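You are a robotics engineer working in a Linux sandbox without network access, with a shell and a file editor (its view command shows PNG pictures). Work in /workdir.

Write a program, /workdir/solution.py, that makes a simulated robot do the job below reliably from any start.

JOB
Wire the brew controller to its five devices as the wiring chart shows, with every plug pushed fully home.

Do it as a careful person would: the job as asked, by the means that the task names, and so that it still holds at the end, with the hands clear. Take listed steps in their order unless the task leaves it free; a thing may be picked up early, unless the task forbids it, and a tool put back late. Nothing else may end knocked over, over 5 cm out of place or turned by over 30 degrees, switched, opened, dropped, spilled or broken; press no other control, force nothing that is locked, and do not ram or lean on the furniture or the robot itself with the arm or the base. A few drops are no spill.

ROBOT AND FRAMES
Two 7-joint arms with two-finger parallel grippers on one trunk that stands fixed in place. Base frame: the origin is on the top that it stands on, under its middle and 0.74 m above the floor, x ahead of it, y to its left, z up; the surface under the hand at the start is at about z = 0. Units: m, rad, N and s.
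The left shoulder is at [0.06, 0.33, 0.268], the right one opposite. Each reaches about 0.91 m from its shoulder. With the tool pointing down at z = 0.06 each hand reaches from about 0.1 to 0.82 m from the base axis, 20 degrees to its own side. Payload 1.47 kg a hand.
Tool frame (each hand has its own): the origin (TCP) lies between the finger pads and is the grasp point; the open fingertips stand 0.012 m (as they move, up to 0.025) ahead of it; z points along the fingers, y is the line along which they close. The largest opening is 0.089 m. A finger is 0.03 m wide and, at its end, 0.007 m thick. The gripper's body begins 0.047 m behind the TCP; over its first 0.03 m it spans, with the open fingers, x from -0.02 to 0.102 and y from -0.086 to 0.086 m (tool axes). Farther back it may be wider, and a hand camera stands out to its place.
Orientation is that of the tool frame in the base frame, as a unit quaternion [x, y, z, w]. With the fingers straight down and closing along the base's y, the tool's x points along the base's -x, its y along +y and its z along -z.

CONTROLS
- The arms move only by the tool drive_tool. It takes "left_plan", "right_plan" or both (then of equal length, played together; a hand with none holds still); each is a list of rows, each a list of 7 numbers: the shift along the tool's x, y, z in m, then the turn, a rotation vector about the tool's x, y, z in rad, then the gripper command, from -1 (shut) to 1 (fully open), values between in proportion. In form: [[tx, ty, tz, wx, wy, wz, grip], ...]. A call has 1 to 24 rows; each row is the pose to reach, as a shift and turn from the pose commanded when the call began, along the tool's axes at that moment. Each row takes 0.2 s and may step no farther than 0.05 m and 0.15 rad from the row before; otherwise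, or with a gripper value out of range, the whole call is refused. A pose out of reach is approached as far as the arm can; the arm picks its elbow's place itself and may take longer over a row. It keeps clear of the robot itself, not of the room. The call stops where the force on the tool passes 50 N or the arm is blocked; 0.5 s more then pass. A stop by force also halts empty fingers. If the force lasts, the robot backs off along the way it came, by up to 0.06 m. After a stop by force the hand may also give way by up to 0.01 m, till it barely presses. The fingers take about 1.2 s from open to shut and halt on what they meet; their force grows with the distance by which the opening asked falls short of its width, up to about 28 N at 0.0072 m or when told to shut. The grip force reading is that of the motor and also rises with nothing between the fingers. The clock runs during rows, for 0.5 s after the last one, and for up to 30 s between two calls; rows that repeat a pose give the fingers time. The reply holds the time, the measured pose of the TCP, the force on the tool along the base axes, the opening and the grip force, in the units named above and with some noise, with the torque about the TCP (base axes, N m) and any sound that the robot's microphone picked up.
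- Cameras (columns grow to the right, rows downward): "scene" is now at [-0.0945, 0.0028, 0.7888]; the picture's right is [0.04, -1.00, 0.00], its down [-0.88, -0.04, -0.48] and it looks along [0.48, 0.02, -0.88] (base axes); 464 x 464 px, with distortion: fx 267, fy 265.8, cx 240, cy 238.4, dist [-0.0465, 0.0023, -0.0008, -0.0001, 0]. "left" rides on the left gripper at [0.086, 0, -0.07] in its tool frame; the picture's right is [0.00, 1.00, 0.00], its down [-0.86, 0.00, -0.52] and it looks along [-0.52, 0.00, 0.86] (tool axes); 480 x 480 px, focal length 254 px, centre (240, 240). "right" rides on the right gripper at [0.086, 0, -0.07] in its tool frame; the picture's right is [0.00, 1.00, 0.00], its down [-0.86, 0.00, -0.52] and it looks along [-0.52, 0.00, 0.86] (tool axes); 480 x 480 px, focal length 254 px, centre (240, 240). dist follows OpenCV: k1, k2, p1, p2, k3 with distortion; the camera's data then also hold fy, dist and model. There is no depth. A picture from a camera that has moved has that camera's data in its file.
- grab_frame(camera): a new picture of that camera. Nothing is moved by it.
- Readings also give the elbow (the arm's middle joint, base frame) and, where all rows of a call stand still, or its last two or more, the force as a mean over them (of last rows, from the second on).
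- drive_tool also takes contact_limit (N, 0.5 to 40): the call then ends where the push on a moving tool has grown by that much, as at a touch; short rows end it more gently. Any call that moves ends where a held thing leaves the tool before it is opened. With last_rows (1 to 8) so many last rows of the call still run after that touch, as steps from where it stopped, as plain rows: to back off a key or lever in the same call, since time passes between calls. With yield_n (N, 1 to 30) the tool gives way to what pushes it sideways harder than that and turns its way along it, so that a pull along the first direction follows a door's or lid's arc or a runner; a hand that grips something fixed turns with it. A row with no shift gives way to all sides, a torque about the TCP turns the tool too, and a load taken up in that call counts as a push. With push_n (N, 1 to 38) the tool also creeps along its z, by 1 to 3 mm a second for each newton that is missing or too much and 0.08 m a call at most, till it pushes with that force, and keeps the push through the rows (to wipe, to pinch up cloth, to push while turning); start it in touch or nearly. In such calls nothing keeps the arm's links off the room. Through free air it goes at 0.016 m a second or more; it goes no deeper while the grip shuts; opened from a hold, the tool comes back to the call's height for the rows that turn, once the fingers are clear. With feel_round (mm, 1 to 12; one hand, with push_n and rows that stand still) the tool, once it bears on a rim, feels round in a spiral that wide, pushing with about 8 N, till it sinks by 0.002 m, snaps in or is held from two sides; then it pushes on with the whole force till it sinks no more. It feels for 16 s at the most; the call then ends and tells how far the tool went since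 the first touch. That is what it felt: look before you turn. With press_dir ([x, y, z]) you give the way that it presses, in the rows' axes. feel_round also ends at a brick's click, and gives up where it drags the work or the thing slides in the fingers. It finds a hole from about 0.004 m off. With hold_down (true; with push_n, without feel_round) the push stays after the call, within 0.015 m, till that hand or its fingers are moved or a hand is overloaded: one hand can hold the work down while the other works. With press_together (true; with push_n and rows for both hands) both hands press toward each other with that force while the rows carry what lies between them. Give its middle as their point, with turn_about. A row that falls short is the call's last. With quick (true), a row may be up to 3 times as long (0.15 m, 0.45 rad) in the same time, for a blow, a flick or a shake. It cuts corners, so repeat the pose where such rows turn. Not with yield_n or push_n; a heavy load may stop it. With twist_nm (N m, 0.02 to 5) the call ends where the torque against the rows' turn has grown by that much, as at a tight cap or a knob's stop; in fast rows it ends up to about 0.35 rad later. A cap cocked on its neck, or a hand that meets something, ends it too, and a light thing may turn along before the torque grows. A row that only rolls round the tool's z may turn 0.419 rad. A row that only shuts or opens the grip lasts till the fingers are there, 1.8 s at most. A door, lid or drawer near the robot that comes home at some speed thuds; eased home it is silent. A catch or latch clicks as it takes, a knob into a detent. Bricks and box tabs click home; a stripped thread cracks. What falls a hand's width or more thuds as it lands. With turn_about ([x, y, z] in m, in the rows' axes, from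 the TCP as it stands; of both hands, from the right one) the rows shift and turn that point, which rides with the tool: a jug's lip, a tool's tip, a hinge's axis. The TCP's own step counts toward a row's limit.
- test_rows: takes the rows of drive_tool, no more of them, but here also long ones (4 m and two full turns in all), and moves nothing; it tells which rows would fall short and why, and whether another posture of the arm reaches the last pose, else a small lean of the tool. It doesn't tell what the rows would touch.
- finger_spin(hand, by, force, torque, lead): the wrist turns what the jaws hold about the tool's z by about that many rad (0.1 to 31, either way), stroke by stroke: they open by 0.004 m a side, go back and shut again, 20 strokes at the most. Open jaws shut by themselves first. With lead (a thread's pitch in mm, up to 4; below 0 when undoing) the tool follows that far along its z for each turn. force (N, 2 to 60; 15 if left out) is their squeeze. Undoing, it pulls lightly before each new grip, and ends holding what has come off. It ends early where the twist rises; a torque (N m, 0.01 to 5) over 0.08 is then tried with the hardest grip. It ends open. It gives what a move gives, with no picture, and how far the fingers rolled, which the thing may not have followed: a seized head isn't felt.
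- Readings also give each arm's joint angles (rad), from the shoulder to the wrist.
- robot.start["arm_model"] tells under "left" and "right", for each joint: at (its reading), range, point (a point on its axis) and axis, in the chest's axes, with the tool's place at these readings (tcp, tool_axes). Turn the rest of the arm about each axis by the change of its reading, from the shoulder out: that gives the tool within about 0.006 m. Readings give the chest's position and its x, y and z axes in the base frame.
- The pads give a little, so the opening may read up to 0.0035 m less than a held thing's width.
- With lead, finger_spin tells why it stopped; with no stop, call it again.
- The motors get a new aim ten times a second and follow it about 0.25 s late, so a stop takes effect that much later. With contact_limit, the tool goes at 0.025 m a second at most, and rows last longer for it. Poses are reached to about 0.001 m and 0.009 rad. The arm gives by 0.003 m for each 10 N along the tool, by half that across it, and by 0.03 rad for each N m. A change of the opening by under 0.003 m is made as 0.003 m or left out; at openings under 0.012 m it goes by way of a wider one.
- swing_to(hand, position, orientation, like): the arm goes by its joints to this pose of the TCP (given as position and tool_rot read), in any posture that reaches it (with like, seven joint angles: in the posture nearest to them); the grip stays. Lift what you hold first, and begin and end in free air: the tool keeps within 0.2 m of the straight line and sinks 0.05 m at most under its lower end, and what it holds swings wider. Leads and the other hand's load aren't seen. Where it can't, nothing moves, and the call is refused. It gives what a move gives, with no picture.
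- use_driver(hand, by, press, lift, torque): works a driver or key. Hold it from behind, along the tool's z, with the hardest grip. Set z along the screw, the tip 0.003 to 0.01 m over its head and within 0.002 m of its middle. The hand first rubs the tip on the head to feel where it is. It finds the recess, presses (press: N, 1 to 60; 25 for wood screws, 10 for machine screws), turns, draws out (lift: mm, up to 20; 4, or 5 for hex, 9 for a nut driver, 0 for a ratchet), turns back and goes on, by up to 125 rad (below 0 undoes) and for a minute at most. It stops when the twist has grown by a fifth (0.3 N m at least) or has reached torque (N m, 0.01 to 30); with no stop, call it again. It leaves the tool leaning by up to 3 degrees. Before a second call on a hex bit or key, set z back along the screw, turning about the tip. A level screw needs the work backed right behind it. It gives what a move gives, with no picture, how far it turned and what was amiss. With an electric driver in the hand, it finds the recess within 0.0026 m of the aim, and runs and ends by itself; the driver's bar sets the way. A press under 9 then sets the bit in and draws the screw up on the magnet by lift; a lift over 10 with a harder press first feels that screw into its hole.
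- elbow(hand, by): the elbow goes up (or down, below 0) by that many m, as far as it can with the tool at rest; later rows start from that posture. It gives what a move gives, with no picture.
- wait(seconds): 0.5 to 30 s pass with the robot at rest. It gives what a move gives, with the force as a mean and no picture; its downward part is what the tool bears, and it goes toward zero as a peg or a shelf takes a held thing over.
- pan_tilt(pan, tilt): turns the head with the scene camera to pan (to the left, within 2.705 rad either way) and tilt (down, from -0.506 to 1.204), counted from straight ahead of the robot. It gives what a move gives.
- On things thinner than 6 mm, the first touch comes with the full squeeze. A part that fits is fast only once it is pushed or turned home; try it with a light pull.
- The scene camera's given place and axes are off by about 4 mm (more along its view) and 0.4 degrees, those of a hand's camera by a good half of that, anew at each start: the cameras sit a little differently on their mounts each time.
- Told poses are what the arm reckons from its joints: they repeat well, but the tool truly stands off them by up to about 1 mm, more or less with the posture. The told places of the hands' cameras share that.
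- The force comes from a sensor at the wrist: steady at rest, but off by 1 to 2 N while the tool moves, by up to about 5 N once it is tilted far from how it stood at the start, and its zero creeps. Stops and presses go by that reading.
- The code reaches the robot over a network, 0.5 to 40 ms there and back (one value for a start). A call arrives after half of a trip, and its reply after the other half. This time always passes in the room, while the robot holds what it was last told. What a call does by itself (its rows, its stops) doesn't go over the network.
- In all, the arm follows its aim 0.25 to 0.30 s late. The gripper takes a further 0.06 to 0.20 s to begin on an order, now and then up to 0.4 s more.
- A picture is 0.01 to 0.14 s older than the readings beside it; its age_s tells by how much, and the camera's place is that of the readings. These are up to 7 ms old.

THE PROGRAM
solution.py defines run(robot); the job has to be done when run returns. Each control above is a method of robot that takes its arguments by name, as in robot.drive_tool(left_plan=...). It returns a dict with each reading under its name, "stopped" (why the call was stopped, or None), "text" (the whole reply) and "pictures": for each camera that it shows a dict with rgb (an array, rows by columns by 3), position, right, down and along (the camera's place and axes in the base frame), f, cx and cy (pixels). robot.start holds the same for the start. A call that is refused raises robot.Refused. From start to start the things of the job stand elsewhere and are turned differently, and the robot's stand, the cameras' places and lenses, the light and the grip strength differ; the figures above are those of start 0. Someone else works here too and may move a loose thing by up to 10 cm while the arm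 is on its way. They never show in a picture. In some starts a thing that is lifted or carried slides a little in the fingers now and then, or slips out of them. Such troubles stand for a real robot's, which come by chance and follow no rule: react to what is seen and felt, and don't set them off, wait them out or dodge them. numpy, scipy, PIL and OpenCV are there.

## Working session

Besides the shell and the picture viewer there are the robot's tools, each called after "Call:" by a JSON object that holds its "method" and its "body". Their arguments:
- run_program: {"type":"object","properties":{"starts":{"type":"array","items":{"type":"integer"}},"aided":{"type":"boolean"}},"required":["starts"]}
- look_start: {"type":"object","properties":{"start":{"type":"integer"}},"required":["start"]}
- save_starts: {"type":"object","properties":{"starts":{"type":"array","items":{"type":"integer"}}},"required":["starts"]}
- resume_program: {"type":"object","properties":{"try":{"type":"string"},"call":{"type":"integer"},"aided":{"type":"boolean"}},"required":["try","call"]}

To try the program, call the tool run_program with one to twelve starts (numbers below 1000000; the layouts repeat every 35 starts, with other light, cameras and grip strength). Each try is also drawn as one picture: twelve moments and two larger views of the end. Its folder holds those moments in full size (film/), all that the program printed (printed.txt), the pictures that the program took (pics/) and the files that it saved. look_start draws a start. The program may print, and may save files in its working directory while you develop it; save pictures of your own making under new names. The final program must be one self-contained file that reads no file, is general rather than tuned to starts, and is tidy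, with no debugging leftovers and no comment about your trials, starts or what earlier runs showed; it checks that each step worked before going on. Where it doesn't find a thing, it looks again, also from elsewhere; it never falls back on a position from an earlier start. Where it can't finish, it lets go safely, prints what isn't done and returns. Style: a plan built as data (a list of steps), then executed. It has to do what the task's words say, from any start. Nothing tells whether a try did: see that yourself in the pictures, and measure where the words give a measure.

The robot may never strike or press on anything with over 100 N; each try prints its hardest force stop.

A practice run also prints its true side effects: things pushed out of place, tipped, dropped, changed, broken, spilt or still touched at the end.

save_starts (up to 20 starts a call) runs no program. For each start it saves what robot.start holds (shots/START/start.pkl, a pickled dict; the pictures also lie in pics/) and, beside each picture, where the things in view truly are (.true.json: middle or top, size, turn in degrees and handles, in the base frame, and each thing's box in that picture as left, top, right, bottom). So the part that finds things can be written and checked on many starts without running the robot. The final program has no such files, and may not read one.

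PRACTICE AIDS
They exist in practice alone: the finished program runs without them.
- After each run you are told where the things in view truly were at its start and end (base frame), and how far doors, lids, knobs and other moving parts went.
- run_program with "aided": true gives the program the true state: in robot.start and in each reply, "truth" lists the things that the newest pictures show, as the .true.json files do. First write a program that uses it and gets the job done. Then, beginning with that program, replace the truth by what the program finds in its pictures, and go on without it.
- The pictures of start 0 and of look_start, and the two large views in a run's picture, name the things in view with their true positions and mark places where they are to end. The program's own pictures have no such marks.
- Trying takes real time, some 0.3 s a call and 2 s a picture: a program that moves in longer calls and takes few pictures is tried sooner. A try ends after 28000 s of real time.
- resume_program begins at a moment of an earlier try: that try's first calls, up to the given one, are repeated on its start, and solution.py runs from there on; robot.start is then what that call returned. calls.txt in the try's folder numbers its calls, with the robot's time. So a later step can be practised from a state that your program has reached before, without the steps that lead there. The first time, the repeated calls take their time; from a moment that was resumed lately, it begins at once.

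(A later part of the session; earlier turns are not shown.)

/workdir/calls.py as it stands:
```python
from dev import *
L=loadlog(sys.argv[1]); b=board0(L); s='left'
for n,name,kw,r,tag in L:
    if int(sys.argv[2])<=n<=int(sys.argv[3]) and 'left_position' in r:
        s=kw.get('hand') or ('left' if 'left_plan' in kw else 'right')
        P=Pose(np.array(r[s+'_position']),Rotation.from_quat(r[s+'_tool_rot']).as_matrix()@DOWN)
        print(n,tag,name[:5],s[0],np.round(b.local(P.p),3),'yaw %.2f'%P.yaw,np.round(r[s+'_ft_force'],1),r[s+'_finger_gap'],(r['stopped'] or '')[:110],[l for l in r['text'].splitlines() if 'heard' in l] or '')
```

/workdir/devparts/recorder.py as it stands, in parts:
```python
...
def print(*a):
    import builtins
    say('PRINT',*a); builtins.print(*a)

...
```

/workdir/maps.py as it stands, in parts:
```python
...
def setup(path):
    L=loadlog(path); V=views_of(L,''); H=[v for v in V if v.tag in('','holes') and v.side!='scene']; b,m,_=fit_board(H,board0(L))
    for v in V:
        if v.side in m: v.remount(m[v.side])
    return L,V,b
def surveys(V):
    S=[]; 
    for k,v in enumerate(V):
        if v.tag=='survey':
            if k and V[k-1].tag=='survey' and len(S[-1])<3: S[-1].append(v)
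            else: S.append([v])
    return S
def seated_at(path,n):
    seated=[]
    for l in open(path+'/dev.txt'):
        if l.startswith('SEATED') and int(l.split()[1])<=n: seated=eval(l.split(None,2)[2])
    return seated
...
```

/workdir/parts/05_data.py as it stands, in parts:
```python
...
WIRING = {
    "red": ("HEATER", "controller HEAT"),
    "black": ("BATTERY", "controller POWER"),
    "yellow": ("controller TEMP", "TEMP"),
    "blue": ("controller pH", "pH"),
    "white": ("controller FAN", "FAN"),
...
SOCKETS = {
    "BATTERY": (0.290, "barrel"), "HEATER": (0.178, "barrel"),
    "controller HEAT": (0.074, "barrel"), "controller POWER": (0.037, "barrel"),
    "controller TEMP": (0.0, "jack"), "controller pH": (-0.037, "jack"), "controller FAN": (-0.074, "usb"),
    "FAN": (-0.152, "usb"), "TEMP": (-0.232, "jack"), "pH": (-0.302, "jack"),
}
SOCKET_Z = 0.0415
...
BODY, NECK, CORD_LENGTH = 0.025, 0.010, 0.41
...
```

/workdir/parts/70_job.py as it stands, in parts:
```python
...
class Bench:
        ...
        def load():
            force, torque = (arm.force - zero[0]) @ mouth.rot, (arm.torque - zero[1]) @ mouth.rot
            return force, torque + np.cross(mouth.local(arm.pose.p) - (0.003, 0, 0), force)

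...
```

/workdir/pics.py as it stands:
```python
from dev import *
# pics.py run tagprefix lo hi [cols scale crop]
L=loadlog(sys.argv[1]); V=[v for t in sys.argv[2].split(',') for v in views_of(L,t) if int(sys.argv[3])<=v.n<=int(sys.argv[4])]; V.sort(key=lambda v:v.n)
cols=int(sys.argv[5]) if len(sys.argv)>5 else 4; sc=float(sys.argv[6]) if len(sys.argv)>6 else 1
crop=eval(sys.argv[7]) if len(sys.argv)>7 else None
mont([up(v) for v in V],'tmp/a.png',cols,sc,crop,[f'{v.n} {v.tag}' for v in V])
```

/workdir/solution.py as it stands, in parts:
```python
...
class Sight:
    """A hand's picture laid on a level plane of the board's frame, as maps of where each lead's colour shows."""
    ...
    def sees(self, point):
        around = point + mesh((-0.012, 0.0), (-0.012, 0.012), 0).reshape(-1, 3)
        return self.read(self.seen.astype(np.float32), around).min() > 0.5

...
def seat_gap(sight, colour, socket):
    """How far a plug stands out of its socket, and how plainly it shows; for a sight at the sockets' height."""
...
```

```bash
cd /workdir && grep -n snag runs/01[6-9]*/dev.txt | awk -F: '{print $1,$2,$3}' | cut -c1-150 | head -40; python - <<'E'
import pickle,numpy as np
for run in ('019_start6','019_start5','017_start1','017_start2','017_start3','016_start4','016_start8'):
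    L=pickle.load(open(f'/workdir/runs/{run}/log.pkl','rb'))
    k=0
    for i,(n,name,kw,r,tag) in enumerate(L):
        if tag=='letgo' and r.get('stopped') and 'blocked' not in r['stopped']:
            s='left' if 'left_plan' in kw else 'right'
            p=L[i-1][3]
            print(run,n,s,p[s+'_position'][2],'->',r[s+'_position'][2],p[s+'_ft_force'],r[s+'_ft_force'],r[s+'_finger_gap'],r['stopped'][:160]); k+=1
            if k>5: break
E
```

```text
runs/019_start5/dev.txt 46   snag [-0.0419, -0.0014, 0.0652] [0.1, 0.2, -0.1]
runs/019_start5/dev.txt 61   snag [-0.042, 0.0738, 0.0659] [-1.3, 0.2, -0.2]
runs/019_start5/dev.txt 71   snag [-0.0423, 0.2904, 0.066] [-3.9, 0.8, 1.1]
runs/019_start5/dev.txt 81   snag [-0.0413, 0.1776, 0.0645] [-1.6, 0.1, -0.2]
runs/019_start5/dev.txt 96   snag [-0.042, 0.0392, 0.0642] [-1.0, 0.5, 0.1]
runs/019_start5/dev.txt 106   snag [-0.0416, -0.0749, 0.0685] [-2.3, 0.1, -0.4]
runs/019_start6/dev.txt 10   snag [-0.042, 0.0375, 0.0661] [-1.5, 0.4, 0.9]
runs/019_start6/dev.txt 96   snag [-0.0406, -0.1513, 0.0709] [1.0, 0.5, 0.0]
runs/019_start6/dev.txt 171   snag [-0.2396, -0.203, 0.0269] [0.9, 0.2, -0.1]
runs/019_start6/dev.txt 172   snag [-0.2468, -0.1785, 0.034] [0.7, 0.4, -0.1]
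runs/019_start6/dev.txt 173   snag [-0.2291, -0.1745, 0.0457] [0.9, 0.1, -0.1]
runs/019_start6/dev.txt 174   snag [-0.2696, -0.1625, 0.05] [0.8, 0.1, -0.1]
runs/019_start6/dev.txt 175   snag [-0.2331, -0.1771, 0.0582] [1.0, 0.4, 0.1]
runs/019_start6/dev.txt 176   snag [-0.2573, -0.1483, 0.0703] [0.7, 0.3, -0.2]
runs/019_start6/dev.txt 177   snag [-0.2032, -0.1686, 0.1032] [0.6, 0.4, -0.2]
runs/019_start6/dev.txt 178   snag [-0.2095, -0.1688, 0.1251] [0.8, 0.4, -0.4]
runs/019_start6/dev.txt 199   snag [-0.236, -0.2111, 0.0257] [0.9, 0.2, -0.5]
runs/019_start6/dev.txt 200   snag [-0.2395, -0.1896, 0.0304] [0.7, 0.4, -0.2]
runs/019_start6/dev.txt 201   snag [-0.2215, -0.1982, 0.0437] [1.0, 0.5, -0.3]
runs/019_start6/dev.txt 202   snag [-0.2465, -0.1805, 0.0425] [0.9, 0.4, -0.2]
runs/019_start6/dev.txt 203   snag [-0.211, -0.1954, 0.0653] [0.6, 0.4, -0.8]
runs/019_start6/dev.txt 204   snag [-0.2184, -0.1977, 0.0768] [0.7, 0.7, -0.4]
runs/019_start6/dev.txt 205   snag [-0.163, -0.2163, 0.1589] [1.0, 0.5, 0.2]
runs/019_start6/dev.txt 206   snag [-0.191, -0.2087, 0.1949] [0.7, 0.5, -0.3]
runs/019_start6/dev.txt 231   snag [-0.0443, -0.0366, 0.0547] [0.4, 0.6, 1.4]
019_start6 73 left 0.0629 -> 0.0661 [-0.8, 0.5, 0.5] [-1.5, 0.4, 0.9] 0.0159 stopped in row 2 (left hand): the force on the tool changed by as much as was asked; the commanded pose now lies on the row's line, as far along as the tool got
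019_start6 609 right 0.0626 -> 0.0709 [-3.2, 0.9, -0.6] [1.0, 0.5, 0.0] 0.0159 stopped in row 2 (right hand): the force on the tool changed by as much as was asked; the commanded pose now lies on the row's line, as far along as the tool go
019_start6 1420 left 0.0528 -> 0.0547 [1.2, 0.3, 2.0] [0.4, 0.6, 1.4] 0.0159 stopped in row 2 (left hand): the force on the tool changed by as much as was asked; the commanded pose now lies on the row's line, as far along as the tool got
019_start5 326 right 0.0624 -> 0.0652 [0.5, 0.1, 0.0] [0.1, 0.2, -0.1] 0.0159 stopped in row 2 (right hand): the force on the tool changed by as much as was asked; the commanded pose now lies on the row's line, as far along as the tool go
019_start5 413 left 0.061 -> 0.0659 [-0.5, 0.2, -0.1] [-1.3, 0.2, -0.2] 0.0159 stopped in row 2 (left hand): the force on the tool changed by as much as was asked; the commanded pose now lies on the row's line, as far along as the tool got
019_start5 469 left 0.0607 -> 0.066 [-0.6, 0.3, 0.1] [-3.9, 0.8, 1.1] 0.0159 stopped in row 2 (left hand): the force on the tool changed by as much as was asked; the commanded pose now lies on the row's line, as far along as the tool got
019_start5 521 left 0.0629 -> 0.0645 [-0.4, 0.0, 0.1] [-1.6, 0.1, -0.2] 0.0159 stopped in row 2 (left hand): the force on the tool changed by as much as was asked; the commanded pose now lies on the row's line, as far along as the tool got
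019_start5 608 left 0.0618 -> 0.0642 [-0.6, 0.4, 0.2] [-1.0, 0.5, 0.1] 0.0159 stopped in row 2 (left hand): the force on the tool changed by as much as was asked; the commanded pose now lies on the row's line, as far along as the tool got
019_start5 660 right 0.0613 -> 0.0685 [0.2, 0.4, -0.8] [-2.3, 0.1, -0.4] 0.0159 stopped in row 2 (right hand): the force on the tool changed by as much as was asked; the commanded pose now lies on the row's line, as far along as the tool go
```

```bash
cd /workdir && python calls.py runs/015_start8 405 420; python calls.py runs/019_start5 1562 1580; python - <<'E'
import pickle,numpy as np
L=pickle.load(open(f'/workdir/runs/019_start5/log.pkl','rb'))
for n,name,kw,r,tag in L:
    if n==1574: print(kw, r['text'][-900:])
E
```

```text
405 take drive l [-0.135  0.245  0.028] yaw 0.72 [-0.1 -0.1  0.5] 0.0249  
406 take drive l [-0.135  0.245  0.028] yaw 0.72 [0.  0.2 0.2] 0.0132  
407 take drive l [-0.134  0.245  0.04 ] yaw 0.72 [-0.3  0.1  0.3] 0.0132  
408 take drive l [-0.149  0.246  0.09 ] yaw 0.72 [ 0.1  0.3 -0.3] 0.0132  
409 lay drive l [-0.163  0.263  0.09 ] yaw 0.23 [ 1.8  0.6 -0.9] 0.0129 stopped in row 7 (left hand): the force on the tool changed by as much as was asked; the commanded pose now li 
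410 lay drive l [-0.163  0.263  0.03 ] yaw 0.23 [ 0.3 -0.2  0.2] 0.0129  
411 letgo drive l [-0.163  0.263  0.03 ] yaw 0.23 [0.1 0.  0.2] 0.0221  
412 letgo drive l [-0.163  0.263  0.09 ] yaw 0.23 [ 0.7  0.  -0.3] 0.0221  
413 letgo drive l [-0.155  0.266  0.173] yaw 0.24 [ 36.3   5.5 -30.5] 0.0224  
414 survey swing l [-0.138  0.281  0.185] yaw 0.28 [ 16.5  -8.  -17.6] 0.0297 stopped (left hand): the force on the tool passed its limit at 62 N (the readings are from after the stop); th 
1562 carry drive r [-0.068 -0.237  0.054] yaw -0.00 [ 0.1 -0.8 -0.5] 0.007  
1563 carry drive r [-0.069 -0.237  0.053] yaw 0.01 [ 0.4 -0.9 -0.4] 0.007  
1565 push drive r [-0.054 -0.236  0.053] yaw -0.00 [ 1.2 -1.1 -1.6] 0.007 stopped in row 8 (right hand): the force on the tool changed by as much as was asked; the commanded pose now l 
1566 push drive r [-0.049 -0.236  0.058] yaw 0.00 [-6.3 -5.3 -3.9] 0.007  
1567 push drive r [-0.049 -0.236  0.056] yaw 0.00 [-9.1 -5.9 -2. ] 0.007  
1568 push drive r [-0.049 -0.236  0.056] yaw 0.00 [-14.6  -5.8   1.8] 0.007  
1569 push drive r [-0.049 -0.236  0.056] yaw -0.00 [-18.   -4.5   1.3] 0.007  
1570 push drive r [-0.049 -0.236  0.056] yaw 0.00 [-21.   -3.7   1.7] 0.007  
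1571 push drive r [-0.048 -0.236  0.056] yaw 0.00 [-25.4  -4.3   3.4] 0.007  
1572 push drive r [-0.047 -0.236  0.056] yaw -0.00 [-26.   -4.4   1.6] 0.007  
1573 push drive r [-0.047 -0.236  0.056] yaw 0.00 [-29.7  -3.5   3. ] 0.007  
1574 push drive r [-0.042 -0.237  0.058] yaw 0.00 [-0.9 -1.5 -0.7] 0.007 stopped in row 1 (right hand): the force on the tool passed its limit at 50 N (the readings are from after the ['heard: snap']
1575 push drive r [-0.042 -0.237  0.058] yaw 0.00 [-4.9 -1.9  1.9] 0.007  
1576 push drive r [-0.042 -0.237  0.058] yaw -0.00 [-9.5 -3.3  4.4] 0.007  
1577 push drive r [-0.042 -0.237  0.058] yaw 0.00 [-13.7  -1.9   6.2] 0.007  
1578 push drive r [-0.042 -0.237  0.058] yaw 0.00 [-16.5  -2.1   6.4] 0.007  
1579 push drive r [-0.042 -0.237  0.057] yaw 0.00 [-19.7  -2.1   5.8] 0.007  
1580 push drive r [-0.042 -0.237  0.057] yaw -0.00 [-6.8  0.  -3.1] 0.007  
{'right_plan': [[-0.002934465675938469, -0.0003764803978155984, -0.001696168290788072, -0.00379005816658938, 0.03310440255974812, 0.002444516626333291, -1.0]]} : [-0.1, -0.02, 0.02]
left_finger_gap: 0.0159
left_gripper_force: 0.0
left_joint angles: [-0.297, -0.447, 0.061, 2.0, 0.035, 1.599, -2.585]
left_elbow: [-0.0151, 0.3041, 0.5552]
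right_position: [0.4694, -0.182, 0.0581]
right_tool_rot: [-0.001, 0.996, 0.004, 0.088]
right_ft_force: [-0.9, -1.5, -0.7]
right_torque: [0.09, 0.15, 0.04]
right_finger_gap: 0.007
right_gripper_force: 27.7
right_joint angles: [0.127, 0.126, 0.215, 2.517, -0.23, 0.342, -2.595]
right_elbow: [0.145, -0.3079, 0.5519]
right joints allow a turn about the tool's z of: [6.283, -0.524]
chest position: [-0.0, -0.0001, 0.2679]
chest axes: [[1.0, 0.0, 0.0], [0.0, 1.0, 0.0], [0.0, 0.0, 1.0]]
head pan, tilt: [0.11, 1.035]
heard: snap
stops so far: 1, the hardest at 50 N
stopped in row 1 (right hand): the force on the tool passed its limit at 50 N (the readings are from after the stop); the commanded pose is now the measured one
```

```bash
cd /workdir && python - <<'E'
import glob,collections
for p in sorted(glob.glob('runs/01[3-9]_*/dev.txt')):
    cur=None; g=[]
    for l in open(p):
        if l.startswith('=='): cur=l.split()[2]
        elif l.startswith('  gap') and cur=='white': g.append(l.split()[1])
    print(p,g)
E
cat maps.py | head -40; ls shots/0/pics
```

```text
runs/014_start0/dev.txt ['0.0171', '0.0171']
runs/015_start1/dev.txt ['0.0168', '0.0172']
runs/015_start2/dev.txt ['0.0172', '0.0172']
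runs/015_start4/dev.txt ['0.0172', '0.0169', '0.0073', '0.0169', '0.0073']
runs/015_start8/dev.txt ['0.0031']
runs/016_start4/dev.txt ['0.0172', '0.0169']
runs/016_start8/dev.txt ['0.0171', '0.0168']
runs/017_start0/dev.txt ['0.0168', '0.0168']
runs/017_start1/dev.txt ['0.0172', '0.0071', '0.0172']
runs/017_start2/dev.txt ['0.0172', '0.0168']
runs/017_start3/dev.txt ['0.0168', '0.0168']
runs/018_start0/dev.txt []
runs/019_start5/dev.txt ['0.007', '0.007', '0.007', '0.007', '0.007', '0.007', '0.007', '0.007', '0.007', '0.007', '0.007', '0.007', '0.007', '0.007']
runs/019_start6/dev.txt ['0.0072', '0.0072', '0.0072', '0.0072', '0.0072', '0.0072', '0.0072', '0.0072', '0.0072', '0.0072', '0.0072']
from dev import *
def setup(path):
    L=loadlog(path); V=views_of(L,''); H=[v for v in V if v.tag in('','holes') and v.side!='scene']; b,m,_=fit_board(H,board0(L))
    for v in V:
        if v.side in m: v.remount(m[v.side])
    return L,V,b
def surveys(V):
    S=[]; 
    for k,v in enumerate(V):
        if v.tag=='survey':
            if k and V[k-1].tag=='survey' and len(S[-1])<3: S[-1].append(v)
            else: S.append([v])
    return S
def seated_at(path,n):
    seated=[]
    for l in open(path+'/dev.txt'):
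        if l.startswith('SEATED') and int(l.split()[1])<=n: seated=eval(l.split(None,2)[2])
    return seated
def photo(views,b,T):
    im=np.zeros((*T.SIZE,3),np.uint8); best=np.full(T.SIZE,9.)
    for v in views:
        px=v.project(b.at(T.cells)); e=b.local(v.eye.p); st=np.linalg.norm(T.cells[...,:2]-e[:2],axis=-1)/e[2]; ok=v.shows(px)&(px[...,1]<258)&(st<best)
        im[ok]=bgr(v.sample(px,method=cv2.INTER_CUBIC))[ok]; best[ok]=st[ok]
    return im[::-1,::-1].copy()
if __name__=='__main__':
    path=sys.argv[1]; L,V,b=setup(path); S=surveys(V); ims=[]; lab=[]; mode=sys.argv[2]
    for n in sys.argv[3:]:
        if n=='all': sel=S
        else: sel=[min(S,key=lambda s:abs(s[-1].n-int(n)))]
        for s in sel:
            T=TopView(s,b); seated=seated_at(path,s[-1].n)
            if 'p' in mode: ims.append(photo(s,b,T)[20:340,30:860]); lab.append(s[-1].n)
            if 'm' in mode: ims.append(draw_top(T,[p for c in WIRING for p in T.plugs(c,[k for k in WIRING[c] if k in seated])])[20:340,30:860]); lab.append(s[-1].n)
    mont(ims,'tmp/a.png',2 if len(ims)<9 else 3,1.1 if len(ims)<9 else 0.7,labels=lab)
000_left.json
000_left.png
000_left.true.json
000_right.json
000_right.png
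000_right.true.json
000_scene.json
000_scene.png
000_scene.true.json
```

```bash
cd /workdir && python pics.py runs/017_start3 survey,holes 0 60 3 1.0 && python -c "
import cv2; print(cv2.imread('/workdir/tmp/a.png').shape)"
```

```text
(1440, 1440, 3)
```

View /workdir/tmp/a.png

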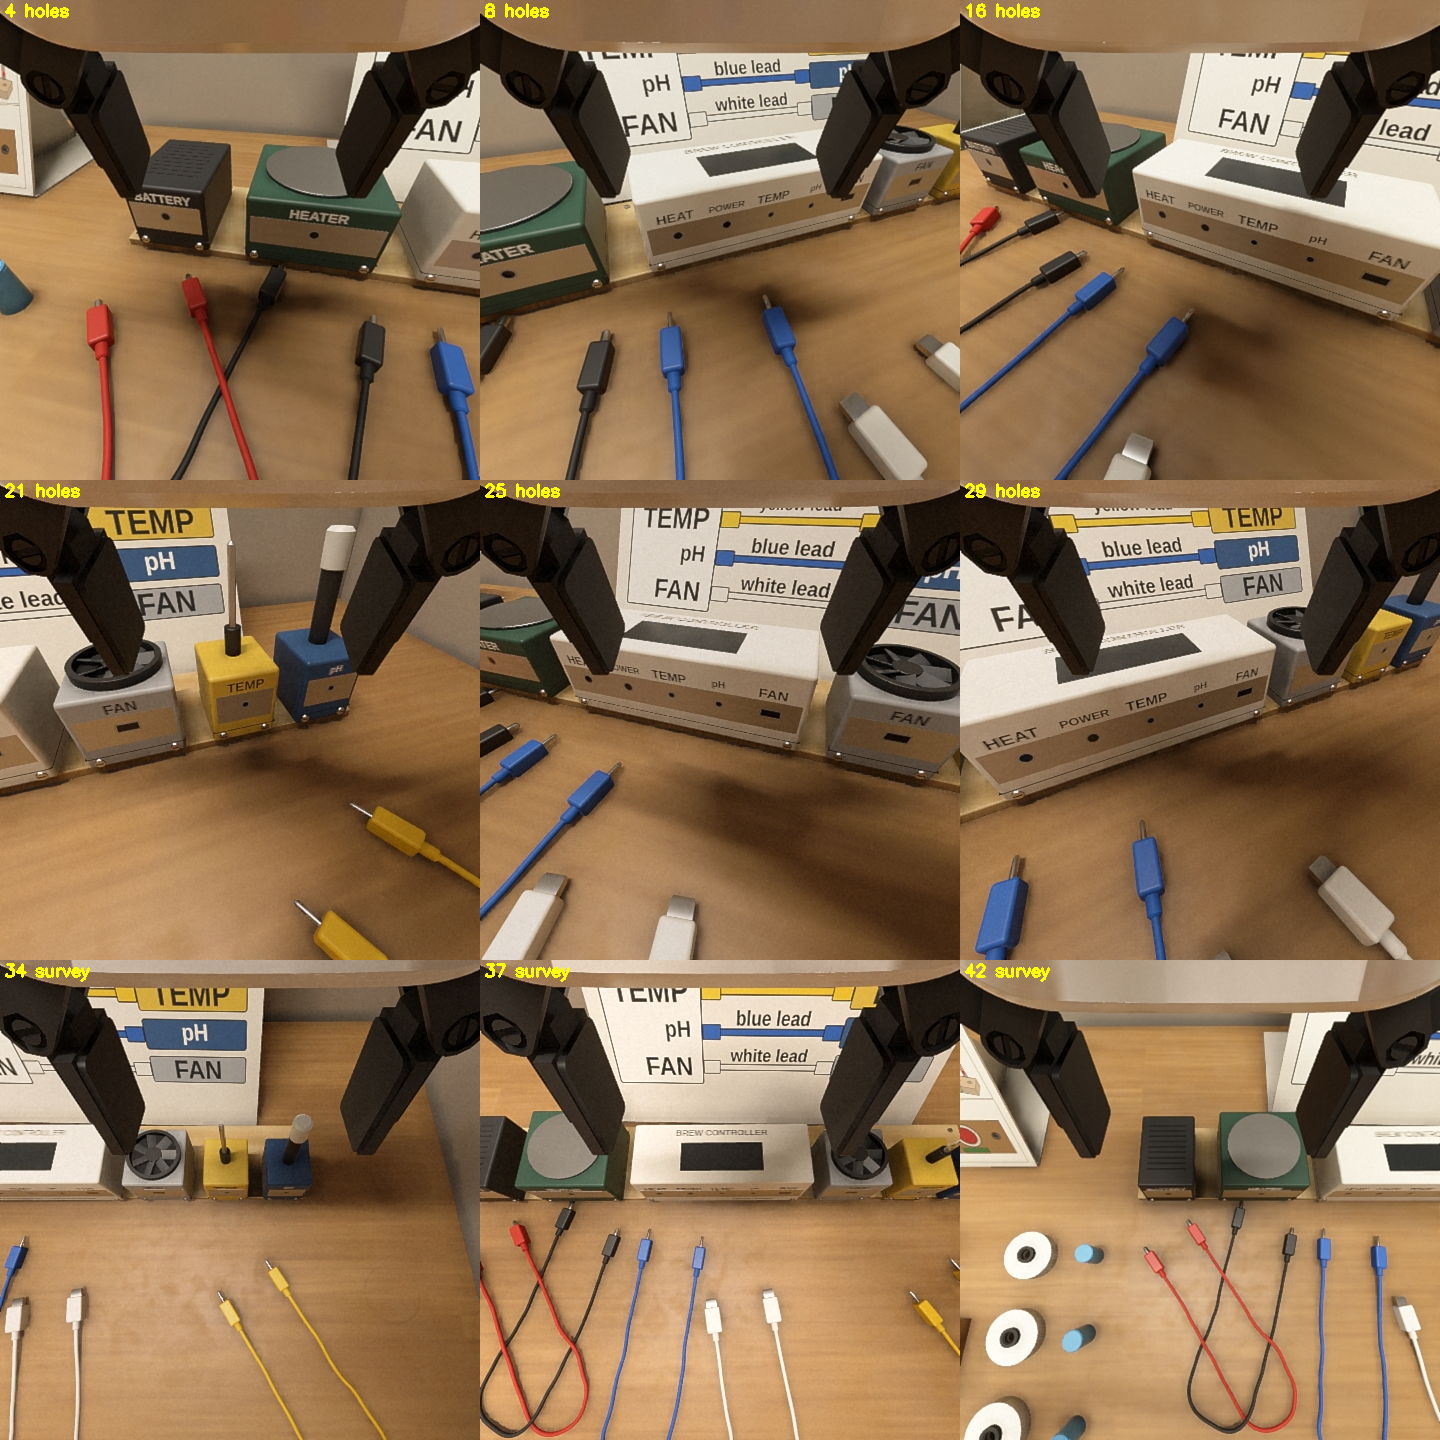

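```bash
cd /workdir && cat > t41.py <<'E'
from maps import *
import collections
rows=[]
for path in sys.argv[1:]:
    L,V,b=setup(path); S=surveys(V)
    for s in S:
        seated=seated_at(path,s[0].n)
        sights=[Sight(v,b,SOCKET_Z) for v in s]
        for c in WIRING:
            for k in WIRING[c]:
                mid=np.array([-BODY/2,SOCKETS[k][0],SOCKET_Z])
                ok=[q for q in sights if q.sees(mid)]
                if not ok: rows.append((path,s[0].n,c,k,k in seated,np.nan,np.nan)); continue
                q=min(ok,key=lambda q:abs(q.eye[1]-SOCKETS[k][0]))
                rows.append((path,s[0].n,c,k,k in seated,*seat_gap(q,c,k)))
pickle.dump(rows,open('tmp/seat.pkl','wb'))
for k in SOCKETS:
    for st in (True,False):
        a=np.array([r[5:] for r in rows if r[3]==k and r[4]==st]).reshape(-1,2)
        if len(a): print(k,st,len(a),np.isnan(a[:,0]).sum(),'gap',np.round(np.nanpercentile(a[:,0],(0,5,50,95,100))*1000,1),'score',np.round(np.nanpercentile(a[:,1],(0,5,50,95,100)),2))
E
time python t41.py runs/016_start4 runs/016_start8 runs/017_start1 runs/017_start2 runs/017_start3 runs/019_start5
```

```text
BATTERY True 55 4 gap [-2.5 -2.   1.5  2.5  2.5] score [0.51 0.54 0.79 0.87 0.88]
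BATTERY False 50 0 gap [-3.5 -3.5 14.  14.  14. ] score [0.   0.   0.   0.01 0.01]
HEATER True 63 4 gap [-1.5 -0.5  0.5  1.   1.5] score [0.72 0.79 0.85 0.87 0.88]
HEATER False 42 0 gap [14. 14. 14. 14. 14.] score [0. 0. 0. 0. 0.]
controller HEAT True 67 4 gap [-2.5 -1.5  0.5  1.5  1.5] score [0.78 0.82 0.85 0.89 0.89]
controller HEAT False 38 0 gap [10.5 13.5 14.  14.  14. ] score [0. 0. 0. 0. 0.]
controller POWER True 62 4 gap [-3.5 -2.5  0.5  2.5  2.5] score [0.4  0.43 0.6  0.85 0.88]
controller POWER False 43 0 gap [ 6.  7. 14. 14. 14.] score [0.   0.   0.   0.01 0.01]
controller TEMP True 59 2 gap [-3.5 -0.8  0.5  1.5  1.5] score [0.68 0.68 0.72 0.77 0.8 ]
controller TEMP False 46 0 gap [ 9.5 14.  14.  14.  14. ] score [0.   0.   0.   0.   0.29]
controller pH True 79 2 gap [-0.5 -0.5  0.5  1.5  1.5] score [0.82 0.83 0.85 0.87 0.89]
controller pH False 26 0 gap [14. 14. 14. 14. 14.] score [0. 0. 0. 0. 0.]
controller FAN True 71 2 gap [-1.5 -0.5  0.5  1.5  2. ] score [0.72 0.9  0.93 0.95 0.96]
controller FAN False 34 0 gap [-2.5 12.5 14.  14.  14. ] score [0.   0.   0.   0.11 0.13]
FAN True 43 0 gap [-1.5 -1.5 -1.5  0.5  0.5] score [0.81 0.82 0.83 0.88 0.88]
FAN False 62 3 gap [ 5.5  5.5 14.  14.  14. ] score [-0.03 -0.02  0.    0.63  0.65]
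TEMP True 50 3 gap [-3.5 -3.5 -0.5  1.3  3.5] score [0.36 0.68 0.75 0.8  0.81]
TEMP False 55 0 gap [-3.5  8.7 14.  14.  14. ] score [0. 0. 0. 0. 0.]
pH True 64 6 gap [-0.5 -0.5 -0.5  1.5  1.5] score [0.84 0.85 0.87 0.89 0.9 ]
pH False 41 0 gap [14. 14. 14. 14. 14.] score [0. 0. 0. 0. 0.]
real	0m48.552s
user	0m44.453s
sys	0m3.277s
```

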